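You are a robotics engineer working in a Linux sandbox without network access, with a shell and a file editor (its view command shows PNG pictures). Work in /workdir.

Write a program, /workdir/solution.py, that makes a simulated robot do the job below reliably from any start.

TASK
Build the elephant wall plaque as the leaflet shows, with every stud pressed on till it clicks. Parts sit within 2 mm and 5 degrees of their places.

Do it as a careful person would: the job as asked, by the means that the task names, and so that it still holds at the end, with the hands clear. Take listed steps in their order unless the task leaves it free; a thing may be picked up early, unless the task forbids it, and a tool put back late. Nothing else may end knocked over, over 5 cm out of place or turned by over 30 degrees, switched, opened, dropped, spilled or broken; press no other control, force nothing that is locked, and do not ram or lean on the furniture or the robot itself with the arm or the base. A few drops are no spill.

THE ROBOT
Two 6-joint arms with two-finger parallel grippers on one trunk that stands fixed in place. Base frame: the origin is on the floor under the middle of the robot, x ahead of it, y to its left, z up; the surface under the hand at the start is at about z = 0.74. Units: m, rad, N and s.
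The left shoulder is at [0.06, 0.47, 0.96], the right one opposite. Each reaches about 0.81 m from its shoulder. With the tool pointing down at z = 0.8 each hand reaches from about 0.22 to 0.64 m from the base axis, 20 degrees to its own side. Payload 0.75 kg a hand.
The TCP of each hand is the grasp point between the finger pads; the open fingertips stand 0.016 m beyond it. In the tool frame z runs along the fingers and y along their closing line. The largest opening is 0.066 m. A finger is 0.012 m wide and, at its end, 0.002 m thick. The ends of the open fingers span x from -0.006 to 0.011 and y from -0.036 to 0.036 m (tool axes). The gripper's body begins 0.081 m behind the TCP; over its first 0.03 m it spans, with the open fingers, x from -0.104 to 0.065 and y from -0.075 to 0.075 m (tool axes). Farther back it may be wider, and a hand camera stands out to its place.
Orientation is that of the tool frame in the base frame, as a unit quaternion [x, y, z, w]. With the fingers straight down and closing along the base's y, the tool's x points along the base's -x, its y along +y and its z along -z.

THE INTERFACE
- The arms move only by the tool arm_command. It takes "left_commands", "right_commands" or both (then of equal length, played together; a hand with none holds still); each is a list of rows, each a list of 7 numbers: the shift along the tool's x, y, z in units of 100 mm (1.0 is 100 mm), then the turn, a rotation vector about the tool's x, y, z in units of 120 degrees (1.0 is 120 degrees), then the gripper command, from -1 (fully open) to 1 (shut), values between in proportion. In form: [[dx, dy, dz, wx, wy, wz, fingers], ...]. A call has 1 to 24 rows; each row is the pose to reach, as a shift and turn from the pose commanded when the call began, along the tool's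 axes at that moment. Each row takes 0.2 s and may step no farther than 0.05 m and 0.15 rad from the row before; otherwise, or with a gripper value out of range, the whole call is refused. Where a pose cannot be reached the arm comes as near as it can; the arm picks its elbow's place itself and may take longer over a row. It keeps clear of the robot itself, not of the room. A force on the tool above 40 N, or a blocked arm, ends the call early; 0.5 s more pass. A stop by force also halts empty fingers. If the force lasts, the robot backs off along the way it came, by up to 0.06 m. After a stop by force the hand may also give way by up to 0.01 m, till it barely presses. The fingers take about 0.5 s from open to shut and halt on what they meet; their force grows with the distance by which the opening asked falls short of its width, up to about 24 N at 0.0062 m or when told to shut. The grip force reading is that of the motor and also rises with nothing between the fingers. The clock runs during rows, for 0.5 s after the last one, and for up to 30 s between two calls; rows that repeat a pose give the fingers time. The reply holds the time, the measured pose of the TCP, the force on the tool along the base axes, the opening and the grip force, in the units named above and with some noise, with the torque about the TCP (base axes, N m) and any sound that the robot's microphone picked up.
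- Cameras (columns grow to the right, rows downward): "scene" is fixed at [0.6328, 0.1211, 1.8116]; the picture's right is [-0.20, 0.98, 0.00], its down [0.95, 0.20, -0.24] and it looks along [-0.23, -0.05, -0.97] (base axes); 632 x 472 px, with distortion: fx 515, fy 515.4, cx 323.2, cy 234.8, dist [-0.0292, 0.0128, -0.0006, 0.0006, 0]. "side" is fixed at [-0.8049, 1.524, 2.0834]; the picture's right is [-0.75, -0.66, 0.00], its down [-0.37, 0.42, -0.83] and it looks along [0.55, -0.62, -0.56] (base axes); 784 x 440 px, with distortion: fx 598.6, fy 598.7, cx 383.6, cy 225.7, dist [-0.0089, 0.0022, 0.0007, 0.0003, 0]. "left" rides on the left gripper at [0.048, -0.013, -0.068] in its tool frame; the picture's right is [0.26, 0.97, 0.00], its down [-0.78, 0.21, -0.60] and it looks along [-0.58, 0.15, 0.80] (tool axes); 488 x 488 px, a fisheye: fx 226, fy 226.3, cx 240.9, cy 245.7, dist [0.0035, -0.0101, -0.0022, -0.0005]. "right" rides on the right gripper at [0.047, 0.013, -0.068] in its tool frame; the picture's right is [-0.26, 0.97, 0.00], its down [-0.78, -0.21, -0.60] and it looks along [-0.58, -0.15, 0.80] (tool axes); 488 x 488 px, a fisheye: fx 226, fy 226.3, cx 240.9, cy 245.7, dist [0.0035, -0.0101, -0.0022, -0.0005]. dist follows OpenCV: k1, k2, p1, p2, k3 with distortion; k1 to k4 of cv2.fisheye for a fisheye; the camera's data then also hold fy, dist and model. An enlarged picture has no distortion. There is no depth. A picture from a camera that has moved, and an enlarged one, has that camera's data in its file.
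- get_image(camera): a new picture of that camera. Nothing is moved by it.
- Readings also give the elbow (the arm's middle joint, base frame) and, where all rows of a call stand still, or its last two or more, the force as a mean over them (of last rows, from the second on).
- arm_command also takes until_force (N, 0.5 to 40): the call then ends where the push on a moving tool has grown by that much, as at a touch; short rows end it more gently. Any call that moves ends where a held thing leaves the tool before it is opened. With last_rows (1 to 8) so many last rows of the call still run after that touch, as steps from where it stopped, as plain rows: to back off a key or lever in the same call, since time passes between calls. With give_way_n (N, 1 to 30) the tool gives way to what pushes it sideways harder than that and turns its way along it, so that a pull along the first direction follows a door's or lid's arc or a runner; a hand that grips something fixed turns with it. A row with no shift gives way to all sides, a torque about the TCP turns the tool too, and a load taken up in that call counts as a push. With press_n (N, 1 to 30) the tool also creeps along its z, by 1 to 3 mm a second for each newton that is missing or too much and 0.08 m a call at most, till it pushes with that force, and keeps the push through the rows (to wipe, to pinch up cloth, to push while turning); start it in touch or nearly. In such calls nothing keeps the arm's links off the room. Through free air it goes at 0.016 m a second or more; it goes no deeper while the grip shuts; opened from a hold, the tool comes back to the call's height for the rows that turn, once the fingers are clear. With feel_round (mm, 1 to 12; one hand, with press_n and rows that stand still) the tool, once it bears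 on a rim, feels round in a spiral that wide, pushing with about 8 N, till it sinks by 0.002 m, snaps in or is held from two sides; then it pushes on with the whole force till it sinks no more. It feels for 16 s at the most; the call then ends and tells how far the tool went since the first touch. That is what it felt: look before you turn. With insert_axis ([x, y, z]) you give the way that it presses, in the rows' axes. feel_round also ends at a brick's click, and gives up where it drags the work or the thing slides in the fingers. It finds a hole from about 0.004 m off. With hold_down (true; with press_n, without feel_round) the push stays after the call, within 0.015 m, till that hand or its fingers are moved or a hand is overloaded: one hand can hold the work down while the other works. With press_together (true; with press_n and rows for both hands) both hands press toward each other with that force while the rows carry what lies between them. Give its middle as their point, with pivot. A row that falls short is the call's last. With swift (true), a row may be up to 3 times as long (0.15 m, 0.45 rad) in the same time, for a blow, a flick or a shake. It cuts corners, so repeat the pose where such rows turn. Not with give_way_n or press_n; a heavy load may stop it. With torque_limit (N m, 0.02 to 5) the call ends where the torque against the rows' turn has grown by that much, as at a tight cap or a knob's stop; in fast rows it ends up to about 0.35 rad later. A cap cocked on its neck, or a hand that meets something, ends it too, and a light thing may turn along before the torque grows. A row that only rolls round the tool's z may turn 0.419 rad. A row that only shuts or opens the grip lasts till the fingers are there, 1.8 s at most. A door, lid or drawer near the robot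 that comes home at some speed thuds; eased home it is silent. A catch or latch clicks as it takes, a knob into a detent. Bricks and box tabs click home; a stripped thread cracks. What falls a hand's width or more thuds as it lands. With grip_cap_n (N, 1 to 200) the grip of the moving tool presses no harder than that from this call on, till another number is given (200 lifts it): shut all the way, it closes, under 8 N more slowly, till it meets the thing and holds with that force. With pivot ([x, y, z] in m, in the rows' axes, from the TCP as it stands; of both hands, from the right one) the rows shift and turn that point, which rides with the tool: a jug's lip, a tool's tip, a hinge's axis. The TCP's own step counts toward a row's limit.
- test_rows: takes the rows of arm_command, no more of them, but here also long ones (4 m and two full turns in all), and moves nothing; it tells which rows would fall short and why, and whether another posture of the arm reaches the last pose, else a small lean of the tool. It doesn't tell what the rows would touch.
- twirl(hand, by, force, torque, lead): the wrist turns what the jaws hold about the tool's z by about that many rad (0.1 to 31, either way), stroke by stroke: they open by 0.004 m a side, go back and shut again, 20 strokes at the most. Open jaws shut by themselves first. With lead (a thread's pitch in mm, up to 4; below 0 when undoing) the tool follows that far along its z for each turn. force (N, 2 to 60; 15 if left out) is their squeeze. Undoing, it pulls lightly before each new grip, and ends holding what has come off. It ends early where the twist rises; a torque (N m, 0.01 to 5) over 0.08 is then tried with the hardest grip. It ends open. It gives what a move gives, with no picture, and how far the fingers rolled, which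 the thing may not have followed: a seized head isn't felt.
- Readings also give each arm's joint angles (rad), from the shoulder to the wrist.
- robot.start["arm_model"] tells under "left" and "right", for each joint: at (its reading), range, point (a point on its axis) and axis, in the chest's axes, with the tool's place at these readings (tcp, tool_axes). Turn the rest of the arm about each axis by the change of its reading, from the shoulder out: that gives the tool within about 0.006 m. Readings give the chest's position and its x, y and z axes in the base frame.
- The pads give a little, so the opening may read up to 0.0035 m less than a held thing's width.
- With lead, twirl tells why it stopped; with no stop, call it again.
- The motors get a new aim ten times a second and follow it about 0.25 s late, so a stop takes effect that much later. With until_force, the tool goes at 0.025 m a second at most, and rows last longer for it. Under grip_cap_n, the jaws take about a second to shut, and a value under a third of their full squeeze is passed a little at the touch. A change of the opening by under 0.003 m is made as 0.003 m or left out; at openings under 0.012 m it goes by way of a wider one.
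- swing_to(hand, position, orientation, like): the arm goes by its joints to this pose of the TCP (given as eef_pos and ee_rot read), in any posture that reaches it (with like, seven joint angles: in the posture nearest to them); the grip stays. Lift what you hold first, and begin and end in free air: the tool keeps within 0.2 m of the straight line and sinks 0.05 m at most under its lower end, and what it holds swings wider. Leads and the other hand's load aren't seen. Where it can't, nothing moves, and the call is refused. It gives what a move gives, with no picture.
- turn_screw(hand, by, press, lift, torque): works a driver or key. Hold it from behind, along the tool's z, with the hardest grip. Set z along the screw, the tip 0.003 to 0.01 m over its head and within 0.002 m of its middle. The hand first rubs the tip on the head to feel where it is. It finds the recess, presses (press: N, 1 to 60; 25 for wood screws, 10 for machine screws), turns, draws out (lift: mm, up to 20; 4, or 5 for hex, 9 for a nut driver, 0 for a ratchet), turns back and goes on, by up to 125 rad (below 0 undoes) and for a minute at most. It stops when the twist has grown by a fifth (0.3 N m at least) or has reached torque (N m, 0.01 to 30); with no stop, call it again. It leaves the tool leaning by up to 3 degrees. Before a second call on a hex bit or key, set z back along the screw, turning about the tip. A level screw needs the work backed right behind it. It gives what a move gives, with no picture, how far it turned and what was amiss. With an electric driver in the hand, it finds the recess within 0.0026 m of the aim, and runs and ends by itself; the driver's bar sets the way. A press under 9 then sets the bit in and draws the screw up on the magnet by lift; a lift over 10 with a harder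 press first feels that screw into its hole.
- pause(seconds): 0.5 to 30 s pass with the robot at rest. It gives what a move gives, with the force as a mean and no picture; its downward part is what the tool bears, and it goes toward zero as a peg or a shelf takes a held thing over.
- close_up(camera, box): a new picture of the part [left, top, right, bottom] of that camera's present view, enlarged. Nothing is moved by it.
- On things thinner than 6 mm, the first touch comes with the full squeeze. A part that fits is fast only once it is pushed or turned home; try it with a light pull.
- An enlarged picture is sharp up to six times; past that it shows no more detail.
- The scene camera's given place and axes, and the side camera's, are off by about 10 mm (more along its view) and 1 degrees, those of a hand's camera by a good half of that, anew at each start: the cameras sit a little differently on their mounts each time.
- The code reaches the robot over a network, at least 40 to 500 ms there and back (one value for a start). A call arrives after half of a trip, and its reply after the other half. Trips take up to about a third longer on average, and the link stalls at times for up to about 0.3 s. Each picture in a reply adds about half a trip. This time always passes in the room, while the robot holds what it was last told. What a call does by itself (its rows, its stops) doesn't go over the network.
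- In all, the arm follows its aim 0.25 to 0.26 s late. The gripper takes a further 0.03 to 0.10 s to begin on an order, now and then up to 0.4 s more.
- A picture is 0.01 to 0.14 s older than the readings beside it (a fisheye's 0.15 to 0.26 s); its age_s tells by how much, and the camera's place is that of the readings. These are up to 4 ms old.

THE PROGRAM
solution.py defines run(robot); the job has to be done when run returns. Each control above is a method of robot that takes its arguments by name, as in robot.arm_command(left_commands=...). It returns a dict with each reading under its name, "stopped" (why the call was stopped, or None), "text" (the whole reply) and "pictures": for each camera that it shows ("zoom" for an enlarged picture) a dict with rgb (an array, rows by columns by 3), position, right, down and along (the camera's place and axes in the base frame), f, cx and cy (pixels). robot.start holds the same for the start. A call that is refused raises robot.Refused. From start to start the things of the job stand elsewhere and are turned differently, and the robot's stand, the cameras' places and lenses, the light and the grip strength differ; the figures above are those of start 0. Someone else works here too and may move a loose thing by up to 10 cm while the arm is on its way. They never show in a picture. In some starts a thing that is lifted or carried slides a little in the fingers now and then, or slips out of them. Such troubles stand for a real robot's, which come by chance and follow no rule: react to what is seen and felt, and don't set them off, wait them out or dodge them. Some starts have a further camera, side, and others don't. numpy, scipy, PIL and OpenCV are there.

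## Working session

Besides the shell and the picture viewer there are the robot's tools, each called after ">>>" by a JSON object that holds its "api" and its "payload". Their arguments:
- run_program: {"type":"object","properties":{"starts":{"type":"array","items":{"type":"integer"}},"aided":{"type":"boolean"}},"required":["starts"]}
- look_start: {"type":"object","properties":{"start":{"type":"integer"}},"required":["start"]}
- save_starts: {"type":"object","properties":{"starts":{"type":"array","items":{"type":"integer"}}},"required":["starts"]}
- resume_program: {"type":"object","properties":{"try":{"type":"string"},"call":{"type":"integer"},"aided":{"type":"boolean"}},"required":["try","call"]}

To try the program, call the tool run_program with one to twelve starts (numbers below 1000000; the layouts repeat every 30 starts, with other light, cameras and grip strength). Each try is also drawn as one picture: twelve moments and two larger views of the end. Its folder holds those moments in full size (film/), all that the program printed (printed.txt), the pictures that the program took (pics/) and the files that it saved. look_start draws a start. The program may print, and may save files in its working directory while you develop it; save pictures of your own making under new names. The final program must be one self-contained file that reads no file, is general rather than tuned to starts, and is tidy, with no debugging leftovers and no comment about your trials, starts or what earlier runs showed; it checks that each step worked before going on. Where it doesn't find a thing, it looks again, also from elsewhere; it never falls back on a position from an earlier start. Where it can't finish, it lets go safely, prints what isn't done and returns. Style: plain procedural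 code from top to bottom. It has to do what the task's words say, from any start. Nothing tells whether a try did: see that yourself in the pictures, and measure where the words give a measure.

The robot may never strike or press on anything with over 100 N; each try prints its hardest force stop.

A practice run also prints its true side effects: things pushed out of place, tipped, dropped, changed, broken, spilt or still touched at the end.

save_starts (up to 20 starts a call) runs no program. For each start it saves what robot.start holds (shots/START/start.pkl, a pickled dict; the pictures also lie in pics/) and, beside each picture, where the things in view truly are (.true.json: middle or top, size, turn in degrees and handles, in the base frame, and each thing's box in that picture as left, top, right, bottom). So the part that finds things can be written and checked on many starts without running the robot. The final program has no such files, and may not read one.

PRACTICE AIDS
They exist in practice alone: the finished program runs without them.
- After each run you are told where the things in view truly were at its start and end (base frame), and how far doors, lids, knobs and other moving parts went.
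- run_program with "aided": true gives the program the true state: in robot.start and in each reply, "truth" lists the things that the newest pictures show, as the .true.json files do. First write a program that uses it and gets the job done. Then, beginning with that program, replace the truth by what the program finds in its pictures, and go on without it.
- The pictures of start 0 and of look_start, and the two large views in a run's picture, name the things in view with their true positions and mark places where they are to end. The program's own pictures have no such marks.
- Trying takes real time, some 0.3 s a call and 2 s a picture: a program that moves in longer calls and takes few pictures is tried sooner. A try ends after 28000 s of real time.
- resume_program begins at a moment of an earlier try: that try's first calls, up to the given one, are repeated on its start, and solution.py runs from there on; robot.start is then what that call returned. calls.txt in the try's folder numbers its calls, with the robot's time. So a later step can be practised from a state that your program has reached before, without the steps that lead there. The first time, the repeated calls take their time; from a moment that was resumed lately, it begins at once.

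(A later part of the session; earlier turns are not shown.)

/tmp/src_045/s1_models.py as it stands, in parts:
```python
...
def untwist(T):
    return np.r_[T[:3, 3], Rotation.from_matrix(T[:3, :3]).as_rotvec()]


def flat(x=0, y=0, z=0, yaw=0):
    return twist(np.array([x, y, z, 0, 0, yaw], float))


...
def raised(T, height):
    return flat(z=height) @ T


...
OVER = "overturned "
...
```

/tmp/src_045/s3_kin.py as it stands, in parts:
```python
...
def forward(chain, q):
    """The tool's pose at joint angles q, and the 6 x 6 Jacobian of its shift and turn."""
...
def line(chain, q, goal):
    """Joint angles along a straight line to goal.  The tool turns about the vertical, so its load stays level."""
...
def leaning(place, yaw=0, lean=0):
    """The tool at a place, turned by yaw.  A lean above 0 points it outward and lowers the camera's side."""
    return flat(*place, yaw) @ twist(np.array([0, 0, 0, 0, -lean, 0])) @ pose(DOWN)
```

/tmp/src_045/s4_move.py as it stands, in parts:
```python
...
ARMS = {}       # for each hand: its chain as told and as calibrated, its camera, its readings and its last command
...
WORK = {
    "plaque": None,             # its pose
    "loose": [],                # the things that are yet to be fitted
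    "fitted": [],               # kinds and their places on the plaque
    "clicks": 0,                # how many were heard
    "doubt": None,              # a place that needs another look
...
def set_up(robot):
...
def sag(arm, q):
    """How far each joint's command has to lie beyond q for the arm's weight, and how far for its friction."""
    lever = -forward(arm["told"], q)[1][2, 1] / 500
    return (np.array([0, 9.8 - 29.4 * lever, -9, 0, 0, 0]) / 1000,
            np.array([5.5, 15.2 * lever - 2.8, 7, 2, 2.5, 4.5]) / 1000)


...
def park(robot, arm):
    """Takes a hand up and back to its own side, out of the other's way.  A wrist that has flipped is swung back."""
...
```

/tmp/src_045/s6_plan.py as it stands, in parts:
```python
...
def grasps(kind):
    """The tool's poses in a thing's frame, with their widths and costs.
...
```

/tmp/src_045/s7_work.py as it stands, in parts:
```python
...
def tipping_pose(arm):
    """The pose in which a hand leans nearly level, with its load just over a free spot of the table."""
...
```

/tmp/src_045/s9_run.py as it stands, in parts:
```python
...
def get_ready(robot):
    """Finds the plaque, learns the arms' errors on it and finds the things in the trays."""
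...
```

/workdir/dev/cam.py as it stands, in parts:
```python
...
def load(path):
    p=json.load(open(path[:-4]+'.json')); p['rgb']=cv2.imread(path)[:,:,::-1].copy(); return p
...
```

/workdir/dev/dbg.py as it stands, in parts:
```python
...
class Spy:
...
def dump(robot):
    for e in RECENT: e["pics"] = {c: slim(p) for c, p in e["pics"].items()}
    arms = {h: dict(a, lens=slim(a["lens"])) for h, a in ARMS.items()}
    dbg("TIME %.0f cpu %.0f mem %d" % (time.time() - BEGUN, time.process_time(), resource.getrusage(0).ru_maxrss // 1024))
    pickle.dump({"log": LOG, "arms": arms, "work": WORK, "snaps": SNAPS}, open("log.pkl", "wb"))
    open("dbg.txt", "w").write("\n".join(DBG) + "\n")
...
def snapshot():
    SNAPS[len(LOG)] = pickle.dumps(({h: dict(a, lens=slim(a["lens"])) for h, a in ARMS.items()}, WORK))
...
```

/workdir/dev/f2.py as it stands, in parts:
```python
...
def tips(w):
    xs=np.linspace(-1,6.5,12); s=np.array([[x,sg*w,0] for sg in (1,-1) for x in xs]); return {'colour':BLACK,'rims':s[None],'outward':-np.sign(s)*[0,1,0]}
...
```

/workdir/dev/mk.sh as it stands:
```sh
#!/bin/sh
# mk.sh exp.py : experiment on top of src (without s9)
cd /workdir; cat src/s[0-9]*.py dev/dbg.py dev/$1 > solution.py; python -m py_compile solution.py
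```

```bash
cd /workdir && cat src/s2_vision.py; ls runs/045_start129/pics | tr '\n' ' ' | cut -c1-200; ls runs/045_start129/pics | wc -l; ls runs/045_start129/pics | grep png | tail -150 | tr '\n' ' '
```

```text
# ---------------------------------------------------------------- measuring in pictures

BLURS = 0.1 * 2 ** (np.arange(14) / 2)      # the blurs (mm) at which a model's profiles are kept
SPACINGS = 0.05 + 0.5 * BLURS               # the spacing of a profile's samples at each blur
HALF = 6                                    # a profile has this many samples to each side
WINDOW = np.hanning(2 * HALF + 5)[2:-2] / np.hanning(2 * HALF + 5)[2:-2].sum()


def project(picture, points):
    """Pixels of points given in the camera's frame."""
    x, y, z = np.moveaxis(points, -1, 0)
    k = picture.get("dist")
    if picture.get("model") == "fisheye":
        r = np.hypot(x, y) + 1e-9
        t = np.arctan2(r, z)
        scale = t * (1 + k[0] * t ** 2 + k[1] * t ** 4 + k[2] * t ** 6 + k[3] * t ** 8) / r
        scale = np.where(t < 1.3, scale, 1e3)
    else:
        scale = 1 / np.maximum(z, 1e-3)
        if k is not None:
            r2 = np.minimum((x * x + y * y) * scale ** 2, 1.5)
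            scale = scale * (1 + k[0] * r2 + k[1] * r2 ** 2)
    pixels = np.stack([x * scale * picture["f"] + picture["cx"],
                       y * scale * picture.get("fy", picture["f"]) + picture["cy"]], -1)
    return np.clip(pixels - 0.25 * (picture.get("model") == "fisheye"), -9999, 9999)


def within(picture, pixels, margin=2):
    height, width = picture["rgb"].shape[:2]
    inside = (pixels > margin).all(-1) & (pixels[..., 0] < width - 1 - margin) & (pixels[..., 1] < height - 1 - margin)
    if picture.get("model") == "fisheye":
        inside &= norm(pixels - [width / 2, height / 2], axis=-1) < 0.485 * width
    return inside


def sample(image, pixels):
    return cv2.remap(image, pixels.astype(np.float32), None, cv2.INTER_CUBIC, borderMode=cv2.BORDER_REPLICATE)


def blurred(picture, blur):
    if blur not in picture:
        picture[blur] = cv2.GaussianBlur(picture["rgb"].astype(np.float32), (0, 0), blur)
    return picture[blur]


def prepare(model):
    """Paints a model and keeps, for sites along all its marks, the colour profile across the mark."""
    grain, low = model["grain"], model["line"].min(0) - 30
    width, height = np.ceil((np.ptp(model["line"], axis=0) + 60) / grain).astype(int)
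    canvas = np.full((height, width, 3), model.get("around", model["colour"]), np.uint8)
    dots, lengthwise = model.get("dots", (np.zeros((0, 2)), np.zeros((0, 2))))
    for colour, shape, stroke in ([(model["colour"], model["line"], 0)] + model["marks"]
                                  + [(YELLOW, circle(dot, 1.0), 0) for dot in dots]):
        corners = [np.round((shape - low) / grain * 16).astype(np.int32)]
        if stroke:
            cv2.polylines(canvas, corners, True, colour, round(stroke / grain) - 1, cv2.LINE_8, 4)
        else:
            cv2.fillPoly(canvas, corners, colour, cv2.LINE_8, 4)
    sites, normals = [], []
    for colour, shape, stroke in model["marks"]:
        points, across = walk(shape, model["step"])
        for side in ((-0.5, 0.5) if stroke > 1 else (0,)):
            sites.append(points + side * stroke * across)
            normals.append(across)
    sites, first = np.unique(np.vstack(sites), axis=0, return_index=True)
    normals = np.vstack([np.vstack(normals)[first], lengthwise, lengthwise])
    repeating = np.arange(len(normals)) >= len(sites)
    sites = np.vstack([sites, dots - lengthwise, dots + lengthwise])
    profiles, channels = [], []
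    for blur, step in zip(BLURS, SPACINGS):
        while blur > 3 * grain:
            canvas, grain = cv2.pyrDown(canvas), 2 * grain
        offsets = np.arange(-HALF, HALF + 1) * step
        image = cv2.GaussianBlur(canvas, (0, 0), 0.95 * blur / grain)
        cuts = sample(image, (sites[:, None] + offsets[:, None] * normals[:, None] - low) / grain).astype(float)
        cuts -= np.einsum("nlc,l->nc", cuts, WINDOW)[:, None]
        channels.append(np.einsum("nlc,l->nc", cuts ** 2, WINDOW).argmax(1))
        profiles.append(cuts[np.arange(len(sites)), :, channels[-1]])
    model.update(sites=lifted(sites), normals=lifted(normals), repeating=repeating,
                 profiles=np.array(profiles), channels=np.array(channels))


def match(model, picture, T, blur, reach):
    """Slides each site's profile along its normal.  T is the model's pose in the camera's frame."""
    sites, normals = model["sites"], model["normals"]
    pixels, size = pixel_sizes(picture, T, sites, normals)
    level = np.round(2 * np.log2(np.maximum(size, 1e-3) * np.hypot(blur, 1.0) / BLURS[0])).astype(int)
    aliased = model["repeating"] & ((reach > 4) | (level > 6))
    use = np.flatnonzero(within(picture, pixels, 5) & (level < len(BLURS)) & ~aliased)
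    level = np.maximum(level[use], 0)
    template = model["profiles"][level, use]
    contrast = np.sqrt(template ** 2 @ WINDOW)
    keep = contrast > 4
    use, level, template, contrast = use[keep], level[keep], template[keep], contrast[keep]
    if len(use) < 8:
        return None
    sites, normals, step = sites[use], normals[use], SPACINGS[level]
    offsets = np.arange(-HALF - reach, HALF + reach + 1) * step[:, None]
    pixels = project(picture, carry(T, sites[:, None] + offsets[..., None] * normals[:, None]))
    cuts = sample(blurred(picture, blur), pixels)[np.arange(len(use)), :, model["channels"][level, use]]
    cuts = sliding_window_view(cuts, 2 * HALF + 1, axis=1)
    spread = np.maximum(cuts ** 2 @ WINDOW - (cuts @ WINDOW) ** 2, 0) + (0.12 * contrast[:, None]) ** 2 + 1
    scores = np.einsum("nkl,nl->nk", cuts, template * WINDOW) / np.sqrt(spread) / contrast[:, None]
    scores *= within(picture, pixels[:, HALF:-HALF], 4)
    return {"use": use, "scores": scores, "step": step, "size": size[use], "slopes": slopes(T, sites, normals)}


def likeness(picture, colour):
    """How well each pixel has this hue, from 0 (grey, or another hue) to 1.  For black: how dark it is."""
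    if colour not in picture:
        rgb = blurred(picture, 0.5) + 1
        if colour == BLACK:
            like = 1.25 - rgb.max(-1) / np.percentile(rgb.max(-1), 70) * 1.25
        else:
            hue = np.divide(colour, sum(colour))
            like = 1 - norm(rgb / rgb.sum(-1, keepdims=True) - hue, axis=-1) / norm(hue - 1 / 3)
        picture[colour] = np.clip(like, 0, 1).astype(np.float32)
    return picture[colour]


def match_outline(model, picture, T, blur, reach):
    """Seeks the edge of a thing's colour: at its top or at its foot, whichever the camera sees outermost."""
    eye, rims, normals = inv(T)[:3, 3], model["rims"], model["outward"]
    seen = (rims - eye) * eye[2] / (eye[2] - rims[..., 2:])
    sites = rims[(seen * normals).sum(-1).argmax(0), np.arange(len(normals))]
    pixels, size = pixel_sizes(picture, T, sites, normals)
    use = np.flatnonzero(within(picture, pixels, 5) & (size < 5))
    if len(use) < 8:
        return None
    sites, normals, size = sites[use], normals[use], size[use]
    step = np.maximum(size, 0.15) * blur / 2
    offsets = np.arange(-3 - reach, 4 + reach) * step[:, None]
    pixels = project(picture, carry(T, sites[:, None] + offsets[..., None] * normals[:, None]))
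    cuts = sample(likeness(picture, model["colour"]), pixels)
    fall = sliding_window_view(cuts, 7, axis=1) @ np.array([2, 3, 2, 0, -2, -3, -2]) / 7
    ground = cuts.min(1, keepdims=True).clip(0, 0.45)
    scores = np.tanh(3.5 * fall / (1 - ground)) * within(picture, pixels[:, 3:-3], 4)
    return {"use": use, "scores": scores, "step": step, "size": size, "slopes": slopes(T, sites, normals)}


def match_rings(model, picture, T, blur, reach):
    """Seeks edges as steps of any colour: for a stud, whose sides mirror what is round it, and for bare wood."""
    sites, normals, eye = model["sites"], model["normals"], inv(T)[:3, 3]
    pixels, size = pixel_sizes(picture, T, sites, normals)
    facing = ((eye - sites) * normals).sum(1) / (eye[2] - sites[:, 2])
    use = np.flatnonzero(within(picture, pixels, 5) & (size < 1) & (facing > np.where(sites[:, 2] < -5, 0.06, -0.7)))
    if len(use) < 8:
        return None
    sites, normals, step = sites[use], normals[use], size[use] * blur / 2
    offsets = np.arange(-3 - reach, 4 + reach) * step[:, None]
    pixels = project(picture, carry(T, sites[:, None] + offsets[..., None] * normals[:, None]))
    cuts = np.sqrt(np.maximum(sample(blurred(picture, blur), pixels), 0) + 8)
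    fall = norm(sliding_window_view(cuts, 7, axis=1) @ np.array([1, 2, 2, 0, -2, -2, -1]) / 5, axis=-1)
    scores = fall / (fall + 0.06) * within(picture, pixels[:, 3:-3], 4)
    return {"use": use, "scores": scores, "step": step, "size": size[use], "slopes": slopes(T, sites, normals)}


def pixel_sizes(picture, T, sites, normals):
    """The sites' pixels, and how many mm along each normal a pixel spans."""
    pixels = project(picture, carry(T, sites))
    across = project(picture, carry(T, sites + 0.1 * normals)) - pixels
    along = project(picture, carry(T, sites + 0.1 * np.cross(normals, (0, 0, 1)))) - pixels
    return pixels, 0.1 * norm(along, axis=1) / (np.abs(across[:, 0] * along[:, 1] - across[:, 1] * along[:, 0]) + 1e-9)


def slopes(T, sites, normals):
    """How far each site seems to move along its normal for a small twist of the model."""
    rays = sites - inv(T)[:3, 3]
    pull = normals.copy()
    pull[:, 2] = -(normals * rays).sum(1) / rays[:, 2]
    return np.c_[pull, np.cross(sites, pull)]


def peaks(found, nearness):
    """The offset (mm) and the score of each site's best match, near ones preferred."""
    scores = found["scores"]
    reach = scores.shape[1] // 2
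    left, middle, right = scores[:, :-2], scores[:, 1:-1], scores[:, 2:]
    merit = np.where((middle >= left) & (middle >= right), middle, -1) - nearness * np.abs(np.arange(1 - reach, reach))
    rows, best = np.arange(len(scores)), merit.argmax(1)
    a, b, c = left[rows, best], middle[rows, best], right[rows, best]
    offset = best + 1 - reach + np.clip(0.5 * (a - c) / np.minimum(a - 2 * b + c, -1e-6), -0.5, 0.5)
    return offset * found["step"], np.where(merit[rows, best] > -1, b, 0)


def refine(model, pictures, T, stages, prior=None, matcher=match):
    """Fits a model's pose to a picture, or to a list of them.  A stage is (blur, reach).

    prior is (pose, the spread of each part of a twist from it).  The result has the pose T, the number
    and share of the sites that agree with it, and its covariance."""
    pictures = pictures if isinstance(pictures, list) else [pictures]
    fit = {"T": T, "count": 0, "share": 0.0, "cov": np.eye(6) * 1e4}
    for blur, reach in stages:
        found = [matcher(model, picture, inv(picture["pose"]) @ T, blur, reach) for picture in pictures]
        found = [f for f in found if f]
        if not found:
            return dict(fit, count=0, share=0.0)
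        offset, score = np.hstack([peaks(f, 0.15 / reach) for f in found])
        unit = np.concatenate([np.maximum(f["size"] * np.hypot(blur, 1), 0.12) for f in found])
        rows, offset = np.vstack([f["slopes"] for f in found]) / unit[:, None], offset / unit
        trust = np.clip((score - 0.55) / 0.35, 0, 1)
        stiff = 1 / np.square(prior[1] if prior else (50, 50, 50, 0.3, 0.3, 0.3))
        home = untwist(inv(T) @ prior[0]) if prior else np.zeros(6)
        change = np.zeros(6)
        for scale in np.geomspace(0.4 * reach, 0.35, 8):
            weight = trust / (1 + ((offset - rows @ change) / scale) ** 2 / 2) ** 2
            normal = rows.T @ (rows * weight[:, None]) + np.diag(stiff)
            change = np.linalg.solve(normal, rows.T @ (weight * offset) + stiff * home)
        T = T @ twist(change)
        good = (np.abs(offset - rows @ change) < 0.8) & (score > 0.7)
        fit = {"T": T, "count": int(good.sum()), "share": good.mean(), "cov": inv(normal)}
        fit["good"] = np.concatenate([f["use"] for f in found])[good]  #D
    return fit


def most(fits):
    return max(fits, key=lambda fit: fit["count"])
000_left.json 000_left.png 000_right.json 000_right.png 000_scene.json 000_scene.png 000_side.json 000_side.png 005_left.json 005_left.png 008_left.json 008_left.png 011_left.json 011_left.png 014_lef
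594
535_zoom.png 546_left.png 547_zoom.png 549_left.png 550_zoom.png 557_left.png 558_zoom.png 566_left.png 567_zoom.png 581_left.png 582_zoom.png 584_left.png 585_zoom.png 602_left.png 603_zoom.png 604_zoom.png 605_zoom.png 607_left.png 608_zoom.png 610_left.png 611_zoom.png 620_left.png 621_zoom.png 627_left.png 628_zoom.png 629_zoom.png 633_left.png 634_zoom.png 636_left.png 637_zoom.png 645_left.png 646_zoom.png 649_left.png 650_zoom.png 652_left.png 653_zoom.png 655_left.png 656_zoom.png 658_left.png 659_zoom.png 661_left.png 662_zoom.png 664_left.png 665_zoom.png 667_left.png 668_zoom.png 670_left.png 671_zoom.png 673_left.png 674_zoom.png 676_left.png 677_zoom.png 679_left.png 681_zoom.png 683_left.png 684_zoom.png 686_left.png 687_zoom.png 689_left.png 690_zoom.png 692_left.png 693_zoom.png 695_left.png 696_zoom.png 698_left.png 699_zoom.png 701_left.png 702_zoom.png 704_left.png 705_zoom.png 707_left.png 708_zoom.png 710_left.png 711_zoom.png 713_left.png 714_zoom.png 716_left.png 717_zoom.png 720_left.png 721_zoom.png 733_left.png 734_zoom.png 736_left.png 737_zoom.png 743_left.png 744_zoom.png 746_left.png 747_zoom.png 749_left.png 750_zoom.png 754_left.png 755_zoom.png 757_left.png 758_zoom.png 761_left.png 762_zoom.png 764_left.png 765_zoom.png 769_left.png 770_zoom.png 772_left.png 773_zoom.png 776_left.png 777_zoom.png 779_left.png 780_zoom.png 783_left.png 784_zoom.png 787_left.png 788_zoom.png 791_left.png 792_zoom.png 795_left.png 796_zoom.png 807_left.png 808_zoom.png 810_left.png 811_zoom.png 817_left.png 818_zoom.png 820_left.png 821_zoom.png 823_left.png 824_zoom.png 828_left.png 829_zoom.png 831_left.png 832_zoom.png 835_left.png 836_zoom.png 838_left.png 839_zoom.png 843_left.png 844_zoom.png 846_left.png 847_zoom.png 850_left.png 851_zoom.png 853_left.png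 854_zoom.png 857_left.png 858_zoom.png 860_left.png 861_zoom.png 864_left.png 865_zoom.png 868_left.png 869_zoom.png 873_left.png 874_zoom.png 
```

```bash
cd /workdir && python - <<'E'
import cv2,numpy as np,glob,json
d='runs/045_start129/pics/'
names=['581_left','585_zoom','602_left','603_zoom','607_left','610_left','611_zoom','620_left','621_zoom','627_left','628_zoom','629_zoom','633_left','634_zoom','645_left','646_zoom']
ims=[]
for n in names:
    im=cv2.resize(cv2.imread(d+n+'.png'),(350,350),interpolation=cv2.INTER_AREA); cv2.putText(im,n,(4,16),0,.55,(255,255,0),2); ims.append(im)
cv2.imwrite('/tmp/a.png',np.vstack([np.hstack(ims[i:i+4]) for i in range(0,16,4)]))
E
ls runs/045_start129/pics | grep png | awk -F_ '$1>330 && $1<535' | tr '\n' ' '
```

```text
338_left.png 339_zoom.png 352_left.png 353_zoom.png 355_left.png 356_zoom.png 367_left.png 368_zoom.png 377_left.png 378_zoom.png 391_left.png 392_zoom.png 394_left.png 395_zoom.png 404_left.png 405_zoom.png 414_left.png 415_zoom.png 430_left.png 431_zoom.png 433_left.png 434_zoom.png 445_left.png 446_zoom.png 458_right.png 459_zoom.png 465_left.png 466_zoom.png 467_zoom.png 471_left.png 472_zoom.png 474_left.png 475_zoom.png 487_left.png 488_zoom.png 497_left.png 498_zoom.png 512_left.png 513_zoom.png 515_left.png 516_zoom.png 525_left.png 526_zoom.png 534_left.png 
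```

View /tmp/a.png

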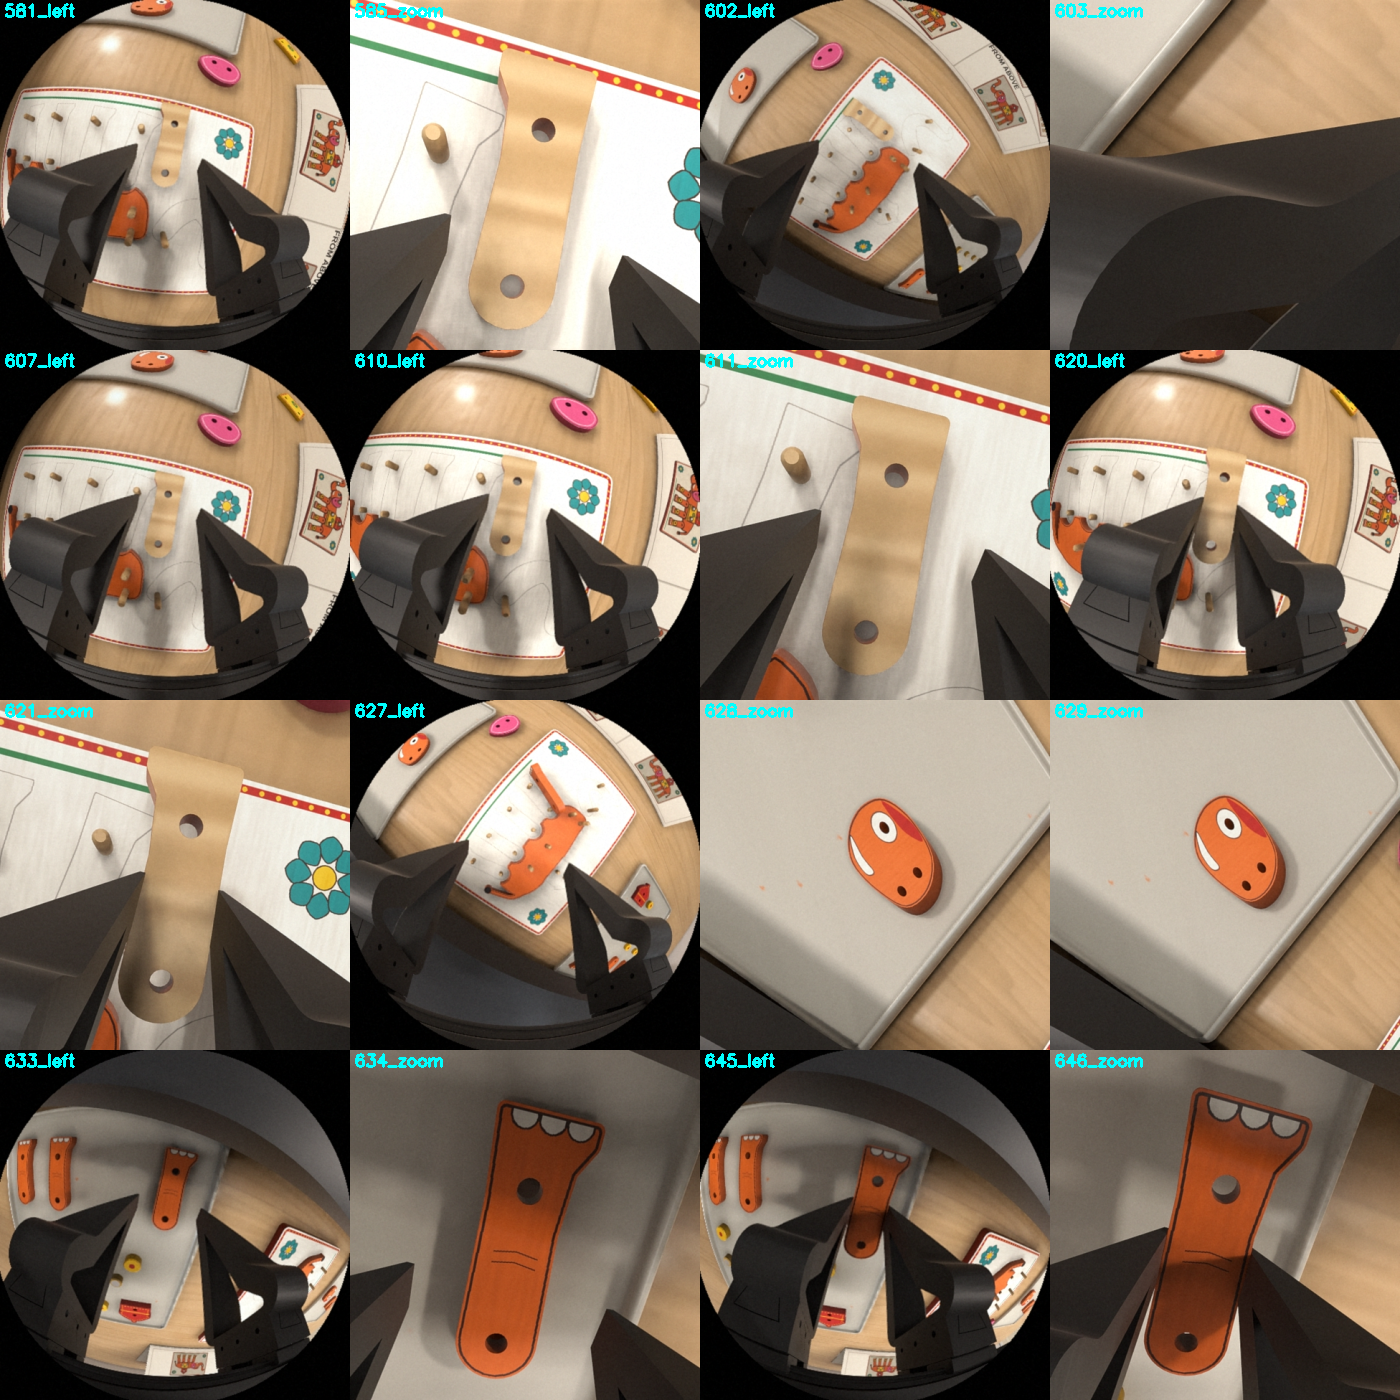

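```bash
cd /workdir && cat > dev/y1.py <<'E'
job = run
def run(robot):
    robot = Spy(robot)
    set_up(robot)
    WORK["plaque"] = flat(361, 165, 753, 1.4)
    for arm in ARMS.values():
        park(robot, arm)
    rng = np.random.default_rng(0); out = []
    kind = OVER + "leg"
    for arm in ARMS.values():
        side = 1 if arm["hand"] == "left" else -1
        for k in range(70):
            poses = grasps(kind)[0]
            arm["thing"], arm["load"] = {"kind": kind}, inv(poses[rng.integers(len(poses))])
            WORK["vacant"] = [np.array([rng.uniform(230, 450), side * rng.uniform(-220, 560)])]
            if abs(WORK["vacant"][0][1] - 165) < 190: continue
            try: end = tipping_pose(arm)
            except RuntimeError: continue
            above = leaning(end[:3, 3] + [0, 0, 70], np.arctan2(-end[0, 1], end[1, 1]))
            base = inv(forward(arm["told"], arm["aim"])[0])
            q = arm["q"]; path = []
            for g in (above, raised(end, 40), end):
                p = line(arm["told"], q, g); q = p[-1]; path += p
            path = [path[i] for i in np.linspace(0, len(path) - 1, min(24, len(path))).round().astype(int)]
            steps = [untwist(base @ forward(arm["told"], aim)[0]) for aim in path]
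            rows = [np.r_[v[:3] / 100, v[3:] / np.radians(120), 1] for v in steps]
            try:
                r = robot.test_rows(**{arm["hand"] + "_commands": np.round(rows, 5).tolist()})
                text = r["text"]
            except robot.Refused as e:
                text = "REFUSED " + str(e)
            out.append((arm["hand"], WORK["vacant"][0], end, above, path, text))
    pickle.dump(out, open("tips.pkl", "wb"))
E
sh dev/mk.sh y1.py
```

```text
(no output)
```

>>> {"api": "run_program", "payload": {"starts": [129]}}

```text
start 129: the program ran to its end; ended at 50 s after 84 calls; force stops 0; side effects: none; picture: runs/047_start129/film.png
truly, at the start (base frame, m): elephant plaque middle [0.36, 0.166, 0.765], turned -177.0 degrees; elephant body middle [0.222, 0.518, 0.75], turned -95.0 degrees; elephant trunk middle [0.327, 0.57, 0.75], turned -95.0 degrees; red howdah middle [0.425, -0.08, 0.75], turned -84.0 degrees; elephant head middle [0.315, 0.447, 0.75], turned -95.0 degrees; saddle cloth middle [0.585, 0.493, 0.745], turned -34.0 degrees; elephant ear middle [0.45, 0.338, 0.745], turned -99.0 degrees; elephant leg middle [0.229, -0.084, 0.75], turned -84.0 degrees; elephant leg middle [0.235, -0.14, 0.75], turned -84.0 degrees; elephant leg middle [0.242, -0.195, 0.75], turned -84.0 degrees; elephant leg middle [0.248, -0.251, 0.75], turned -84.0 degrees; mirror stud middle [0.328, -0.14, 0.75], turned -160.0 degrees; mirror stud middle [0.357, -0.116, 0.75], turned -84.0 degrees; mirror stud middle [0.362, -0.159, 0.75], turned -84.0 degrees; mirror stud middle [0.367, -0.203, 0.75], turned -84.0 degrees; mirror stud middle [0.371, -0.245, 0.75], turned -84.0 degrees
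truly, at the end (base frame, m): elephant plaque middle [0.36, 0.166, 0.765], turned -177.0 degrees; elephant body middle [0.222, 0.518, 0.75], turned -95.0 degrees; elephant trunk middle [0.327, 0.57, 0.75], turned -95.0 degrees; red howdah middle [0.425, -0.08, 0.75], turned -84.0 degrees; elephant head middle [0.315, 0.447, 0.75], turned -95.0 degrees; saddle cloth middle [0.585, 0.493, 0.745], turned -34.0 degrees; elephant ear middle [0.45, 0.338, 0.745], turned -99.0 degrees; elephant leg middle [0.229, -0.084, 0.75], turned -84.0 degrees; elephant leg middle [0.235, -0.14, 0.75], turned -84.0 degrees; elephant leg middle [0.242, -0.195, 0.75], turned -84.0 degrees; elephant leg middle [0.248, -0.251, 0.75], turned -84.0 degrees; mirror stud middle [0.328, -0.14, 0.75], turned -160.0 degrees; mirror stud middle [0.357, -0.116, 0.75], turned -84.0 degrees; mirror stud middle [0.362, -0.159, 0.75], turned -84.0 degrees; mirror stud middle [0.367, -0.203, 0.75], turned -84.0 degrees; mirror stud middle [0.371, -0.245, 0.75], turned -84.0 degrees
```

```bash
cd /workdir; python - <<'E'
import sys; sys.path.insert(0,'dev')
from util import *
out=pickle.load(open('runs/047_start129/tips.pkl','rb'))
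print(len(out)); 
from collections import Counter
print(Counter(o[5][:60] for o in out).most_common(3))
for h,v,end,above,path,t in out:
    if 'short' in t or 'REF' in t:
        print(h,v.round(),end[:3,3].round(),'z',end[:3,2].round(2),'q',path[-1].round(2),len(path),'|',t[:330])
E
```

```text
82
[('every row is in reach', 82)]
```

```bash
cd /workdir && python - <<'E'
import sys; sys.path.insert(0,'dev')
from util import *
out=pickle.load(open('runs/047_start129/tips.pkl','rb'))
for h,v,end,above,path,t in out[:36:2]:
    print(h,v.round(),end[:3,3].round(),'z',end[:3,2].round(2),'q',path[-1].round(2),len(path))
d='runs/045_start129/pics/'
for n in ['352_left','355_left','367_left','377_left','391_left','404_left','414_left','430_left','445_left','458_right','465_left']:
    j=json.load(open(d+n+'.json')); print(n,np.round(j['position'],3),np.round(j['along'],2))
E
sed -n '335,385p' runs/045_start129/calls.txt | awk '{printf "%s:%s:%s ",$1,$2,substr($4,1,3)}'
```

```text
left [350. 509.] [359. 533. 815.] z [-0.34 -0.93 -0.17] q [-0.59  0.91  1.64  0.65  1.88 -2.79] 24
left [ 316. -115.] [330. -54. 823.] z [-0.63 -0.75 -0.17] q [ 0.76  1.15  1.03  1.46  1.42 -2.17] 24
left [248. 429.] [352. 451. 829.] z [-0.49 -0.85 -0.17] q [-0.37  0.83  1.76  0.69  1.83 -2.8 ] 24
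left [329. 401.] [384. 401. 809.] z [-0.49 -0.85 -0.17] q [-0.23  0.91  1.67  0.82  1.79 -2.73] 24
left [274. 515.] [373. 538. 815.] z [-0.34 -0.93 -0.17] q [-0.59  0.94  1.56  0.67  1.91 -2.76] 24
left [366. 556.] [382. 532. 824.] z [-0.49  0.85 -0.17] q [ 0.25  0.87  1.68 -0.81  1.81  2.72] 24
left [420. 545.] [420. 570. 815.] z [-0.   -0.98 -0.17] q [-0.69  0.95  1.51  0.9   1.83 -2.62] 24
left [426. 421.] [425. 447. 815.] z [-0.   -0.98 -0.17] q [-0.44  0.84  1.81  1.1   1.61 -2.7 ] 24
left [327. 506.] [384. 533. 827.] z [-0.34 -0.93 -0.17] q [-0.56  0.92  1.55  0.7   1.93 -2.72] 24
left [325. 534.] [372. 543. 809.] z [-0.17 -0.97 -0.17] q [-0.66  0.91  1.65  0.75  1.82 -2.76] 24
left [352. 412.] [364. 425. 809.] z [-0.63 -0.75 -0.17] q [-0.24  0.93  1.62  0.65  1.87 -2.79] 24
left [239. 422.] [336. 394. 838.] z [-0.17  0.97 -0.17] q [ 0.72  0.79  1.8  -0.69  1.82  2.8 ] 24
left [ 310. -159.] [250. -94. 823.] z [-0.75 -0.63 -0.17] q [ 0.91  1.19  0.94  1.44  1.45 -2.12] 24
left [445. 385.] [446. 414. 825.] z [ 0.17 -0.97 -0.17] q [-0.37  0.77  1.94  1.32  1.49 -2.72] 24
left [270. 466.] [369. 484. 809.] z [-0.49 -0.85 -0.17] q [-0.43  0.93  1.6   0.65  1.89 -2.79] 24
right [ 434. -364.] [ 431. -345.  809.] z [ 0.17 -0.97 -0.17] q [ 0.76  0.97  1.52 -0.99  1.76  2.6 ] 24
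right [ 317. -490.] [ 373. -472.  809.] z [-0.49 -0.85 -0.17] q [ 0.39  0.93  1.61 -0.68  1.87  2.77] 24
right [ 346. -188.] [ 337. -172.  809.] z [ 0.49 -0.85 -0.17] q [ 1.21  1.05  1.31 -0.93  1.89  2.53] 24
352_left [0.47 0.24 0.9 ] [-0.17 -0.04 -0.98]
355_left [0.47 0.24 0.88] [-0.18 -0.04 -0.98]
367_left [0.47 0.24 0.89] [-0.19 -0.03 -0.98]
377_left [0.46 0.24 0.9 ] [-0.16 -0.01 -0.99]
391_left [0.43 0.23 0.89] [ 0.11 -0.03 -0.99]
404_left [0.43 0.23 0.88] [ 0.12 -0.02 -0.99]
414_left [0.4  0.23 0.9 ] [ 0.1  -0.01 -1.  ]
430_left [0.4  0.2  0.89] [ 0.11 -0.02 -0.99]
445_left [0.41 0.21 0.88] [ 0.13 -0.04 -0.99]
458_right [ 0.34 -0.04  0.97] [-0.3  -0.01 -0.95]
465_left [0.38 0.   0.97] [-0.04  0.29 -0.96]
335:625.5:arm 336:626.8:arm 337:628.1:arm 338:629.4:arm 339:631.1:arm 340:633.0:arm 341:635.0:arm 342:636.2:arm 343:642.1:arm 344:646.8:arm 345:647.2:get 346:647.8:clo 347:649.8:arm 348:650.2:get 349:650.8:clo 350:652.4:arm 351:653.7:arm 352:655.1:arm 353:656.4:arm 354:657.7:arm 355:659.0:arm 356:660.7:arm 357:662.6:arm 358:663.0:get 359:663.7:clo 360:669.9:arm 361:671.0:arm 362:674.9:arm 363:676.2:arm 364:679.9:arm 365:683.1:swi 366:688.7:arm 367:689.1:get 368:689.8:clo 369:692.0:arm 370:693.4:arm 371:694.7:arm 372:696.0:arm 373:697.3:arm 374:698.8:arm 375:700.1:arm 376:701.4:arm 377:703.2:arm 378:705.1:arm 379:707.0:arm 380:708.4:arm 381:710.3:arm 382:710.7:get 383:711.4:clo 384:713.3:arm 385:713.7:get 
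```

```bash
cd /workdir && cat > dev/y1.py <<'E'
job = run
def run(robot):
    robot = Spy(robot)
    set_up(robot)
    get_ready(robot)
    snapshot()
    for arm in ARMS.values():
        park(robot, arm)
    rng = np.random.default_rng(0); out = []
    kind = OVER + "leg"
    keep = list(WORK["loose"])
    for arm in ARMS.values():
        for k in range(60):
            poses = grasps(kind)[0]
            arm["thing"], arm["load"] = {"kind": kind}, inv(poses[rng.integers(len(poses))])
            gone = [t for t in keep if t["kind"] in ("leg", "body")]
            gone = gone[rng.integers(len(gone))]
            WORK["loose"] = [t for t in keep if t is not gone]
            WORK["vacant"] = [gone["T"][:2, 3] + rng.uniform(0, 40, 2) * [1, 0]]
            try: end = tipping_pose(arm)
            except RuntimeError: continue
            above = leaning(end[:3, 3] + [0, 0, 70], np.arctan2(-end[0, 1], end[1, 1]))
            base = inv(forward(arm["told"], arm["aim"])[0])
            q = arm["q"]; paths = []
            for g in (above, raised(end, 40), end):
                p = line(arm["true"], q, g); q = p[-1]; paths.append(p)
            pick = lambda p, n: [p[i] for i in np.linspace(0, len(p) - 1, min(n, len(p))).round().astype(int)]
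            path = pick(paths[0], 8) + pick(paths[1], 14) + pick(paths[2], 2)
            steps = [untwist(base @ forward(arm["told"], aim + sag(arm, aim)[0])[0]) for aim in path]
            rows = [np.r_[v[:3] / 100, v[3:] / np.radians(120), 1] for v in steps]
            try:
                r = robot.test_rows(**{arm["hand"] + "_commands": np.round(rows, 5).tolist()})
                text = r["text"]
            except robot.Refused as e:
                text = "REFUSED " + str(e)
            out.append((arm["hand"], WORK["vacant"][0], end, above, path, text))
        arm["thing"] = arm["load"] = None
    pickle.dump(out, open("tips.pkl", "wb")); dump(robot)
E
sh dev/mk.sh y1.py
```

```text
(no output)
```

>>> {"api": "run_program", "payload": {"starts": [129]}}

```text
start 129: the program ran to its end; ended at 242 s after 161 calls; force stops 0; side effects: none; picture: runs/048_start129/film.png
truly, at the start (base frame, m): elephant plaque middle [0.36, 0.166, 0.765], turned -177.0 degrees; elephant body middle [0.222, 0.518, 0.75], turned -95.0 degrees; elephant trunk middle [0.327, 0.57, 0.75], turned -95.0 degrees; red howdah middle [0.425, -0.08, 0.75], turned -84.0 degrees; elephant head middle [0.315, 0.447, 0.75], turned -95.0 degrees; saddle cloth middle [0.585, 0.493, 0.745], turned -34.0 degrees; elephant ear middle [0.45, 0.338, 0.745], turned -99.0 degrees; elephant leg middle [0.229, -0.084, 0.75], turned -84.0 degrees; elephant leg middle [0.235, -0.14, 0.75], turned -84.0 degrees; elephant leg middle [0.242, -0.195, 0.75], turned -84.0 degrees; elephant leg middle [0.248, -0.251, 0.75], turned -84.0 degrees; mirror stud middle [0.328, -0.14, 0.75], turned -160.0 degrees; mirror stud middle [0.357, -0.116, 0.75], turned -84.0 degrees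; mirror stud middle [0.362, -0.159, 0.75], turned -84.0 degrees; mirror stud middle [0.367, -0.203, 0.75], turned -84.0 degrees; mirror stud middle [0.371, -0.245, 0.75], turned -84.0 degrees
truly, at the end (base frame, m): elephant plaque middle [0.36, 0.166, 0.765], turned -177.0 degrees; elephant body middle [0.222, 0.518, 0.75], turned -95.0 degrees; elephant trunk middle [0.327, 0.57, 0.75], turned -95.0 degrees; red howdah middle [0.425, -0.08, 0.75], turned -84.0 degrees; elephant head middle [0.315, 0.447, 0.75], turned -95.0 degrees; saddle cloth middle [0.585, 0.493, 0.745], turned -34.0 degrees; elephant ear middle [0.45, 0.338, 0.745], turned -99.0 degrees; elephant leg middle [0.229, -0.084, 0.75], turned -84.0 degrees; elephant leg middle [0.235, -0.14, 0.75], turned -84.0 degrees; elephant leg middle [0.242, -0.195, 0.75], turned -84.0 degrees; elephant leg middle [0.248, -0.251, 0.75], turned -84.0 degrees; mirror stud middle [0.328, -0.14, 0.75], turned -160.0 degrees; mirror stud middle [0.357, -0.116, 0.75], turned -84.0 degrees; mirror stud middle [0.362, -0.159, 0.75], turned -84.0 degrees; mirror stud middle [0.367, -0.203, 0.75], turned -84.0 degrees; mirror stud middle [0.371, -0.245, 0.75], turned -84.0 degrees
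```

```bash
cd /workdir; python - <<'E'
import sys; sys.path.insert(0,'dev')
from util import *
out=pickle.load(open('runs/048_start129/tips.pkl','rb'))
print(len(out)); 
from collections import Counter
print(Counter(o[5][:60] for o in out).most_common(3))
n=0
for h,v,end,above,path,t in out:
    if 'every' not in t and n<14:
        n+=1; print(h,v.round(),end[:3,3].round(),'z',end[:3,2].round(2),'q',path[-1].round(2),len(path),'|',t[:330])
E
grep calibrate runs/048_start129/dbg.txt
```

```text
77
[('every row is in reach', 66), ('right hand would fall short: row 8, 9, 10, 11, 12, 13, 14, 1', 11)]
right [ 271. -211.] [ 275. -211.  818.] z [-0.98  0.   -0.17] q [ 0.58  0.99  1.39  0.66  2.01 -2.7 ] 23 | right hand would fall short: row 8, 9, 10, 11, 12, 13, 14, 15, 16, 17, 18, 19, 20, 21, 22, 23 (row 8: joint 6 at its end (1 is at the shoulder); short by 0.006 m and 0.995 rad; another posture of the arm reaches the last pose)
right [ 258. -155.] [ 268. -156.  818.] z [-0.98  0.   -0.17] q [ 0.67  1.06  1.22  0.78  2.04 -2.57] 23 | right hand would fall short: row 8, 9, 10, 11, 12, 13, 14, 15, 16, 17, 18, 19, 20, 21, 22, 23 (row 8: joint 6 at its end (1 is at the shoulder); short by 0.009 m and 1.082 rad; another posture of the arm reaches the last pose)
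right [ 279. -211.] [ 282. -213.  818.] z [-0.98  0.   -0.17] q [ 0.57  1.    1.37  0.65  2.03 -2.7 ] 23 | right hand would fall short: row 8, 9, 10, 11, 12, 13, 14, 15, 16, 17, 18, 19, 20, 21, 22, 23 (row 8: joint 6 at its end (1 is at the shoulder); short by 0.006 m and 0.96 rad; another posture of the arm reaches the last pose)
right [ 262. -211.] [ 276. -212.  818.] z [-0.98  0.   -0.17] q [ 0.58  0.99  1.39  0.66  2.02 -2.7 ] 23 | right hand would fall short: row 8, 9, 10, 11, 12, 13, 14, 15, 16, 17, 18, 19, 20, 21, 22, 23 (row 8: joint 6 at its end (1 is at the shoulder); short by 0.006 m and 0.977 rad; another posture of the arm reaches the last pose)
right [ 255. -211.] [ 268. -208.  818.] z [-0.97 -0.17 -0.17] q [ 0.65  1.02  1.31  0.57  2.1  -2.73] 23 | right hand would fall short: row 8, 9, 10, 11, 12, 13, 14, 15, 16, 17, 18, 19, 20, 21, 22, 23 (row 8: joint 6 at its end (1 is at the shoulder); short by 0.005 m and 0.838 rad; another posture of the arm reaches the last pose)
right [ 266. -155.] [ 277. -156.  818.] z [-0.98  0.   -0.17] q [ 0.66  1.08  1.18  0.78  2.06 -2.56] 23 | right hand would fall short: row 8, 9, 10, 11, 12, 13, 14, 15, 16, 17, 18, 19, 20, 21, 22, 23 (row 8: joint 6 at its end (1 is at the shoulder); short by 0.008 m and 1.065 rad; another posture of the arm reaches the last pose)
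right [ 257. -155.] [ 267. -156.  818.] z [-0.98  0.   -0.17] q [ 0.67  1.06  1.22  0.78  2.04 -2.57] 23 | right hand would fall short: row 8, 9, 10, 11, 12, 13, 14, 15, 16, 17, 18, 19, 20, 21, 22, 23 (row 8: joint 6 at its end (1 is at the shoulder); short by 0.009 m and 1.082 rad; another posture of the arm reaches the last pose)
right [ 265. -211.] [ 268. -213.  818.] z [-0.97 -0.17 -0.17] q [ 0.64  1.02  1.33  0.56  2.09 -2.74] 23 | right hand would fall short: row 8, 9, 10, 11, 12, 13, 14, 15, 16, 17, 18, 19, 20, 21, 22, 23 (row 8: joint 6 at its end (1 is at the shoulder); short by 0.005 m and 0.82 rad; another posture of the arm reaches the last pose)
right [ 266. -155.] [ 240. -153.  818.] z [-0.97 -0.17 -0.17] q [ 0.77  1.07  1.2   0.71  2.09 -2.61] 23 | right hand would fall short: row 8, 9, 10, 11, 12, 13, 14, 15, 16, 17, 18, 19, 20, 21, 22, 23 (row 8: joint 6 at its end (1 is at the shoulder); short by 0.007 m and 0.96 rad; another posture of the arm reaches the last pose)
right [ 260. -211.] [ 272. -212.  818.] z [-0.98  0.   -0.17] q [ 0.58  0.98  1.41  0.66  2.01 -2.71] 23 | right hand would fall short: row 8, 9, 10, 11, 12, 13, 14, 15, 16, 17, 18, 19, 20, 21, 22, 23 (row 8: joint 6 at its end (1 is at the shoulder); short by 0.006 m and 0.995 rad; another posture of the arm reaches the last pose)
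right [ 264. -211.] [ 271. -211.  818.] z [-0.98  0.   -0.17] q [ 0.58  0.98  1.41  0.66  2.   -2.7 ] 23 | right hand would fall short: row 8, 9, 10, 11, 12, 13, 14, 15, 16, 17, 18, 19, 20, 21, 22, 23 (row 8: joint 6 at its end (1 is at the shoulder); short by 0.006 m and 0.995 rad; another posture of the arm reaches the last pose)
[22] calibrate left 8 [ 1.5 -0.  -0.4 -3.1 -0.7 -0.2] [ 2.9 -0.7 -8.7] [13.9  9.5 -7.2]
[65] calibrate right 8 [ 0.4  0.1 -0.5  0.7  0.1  0.9] [ 7.6 -0.7 -6.4] [ 6.9 14.6 -4.3]
```

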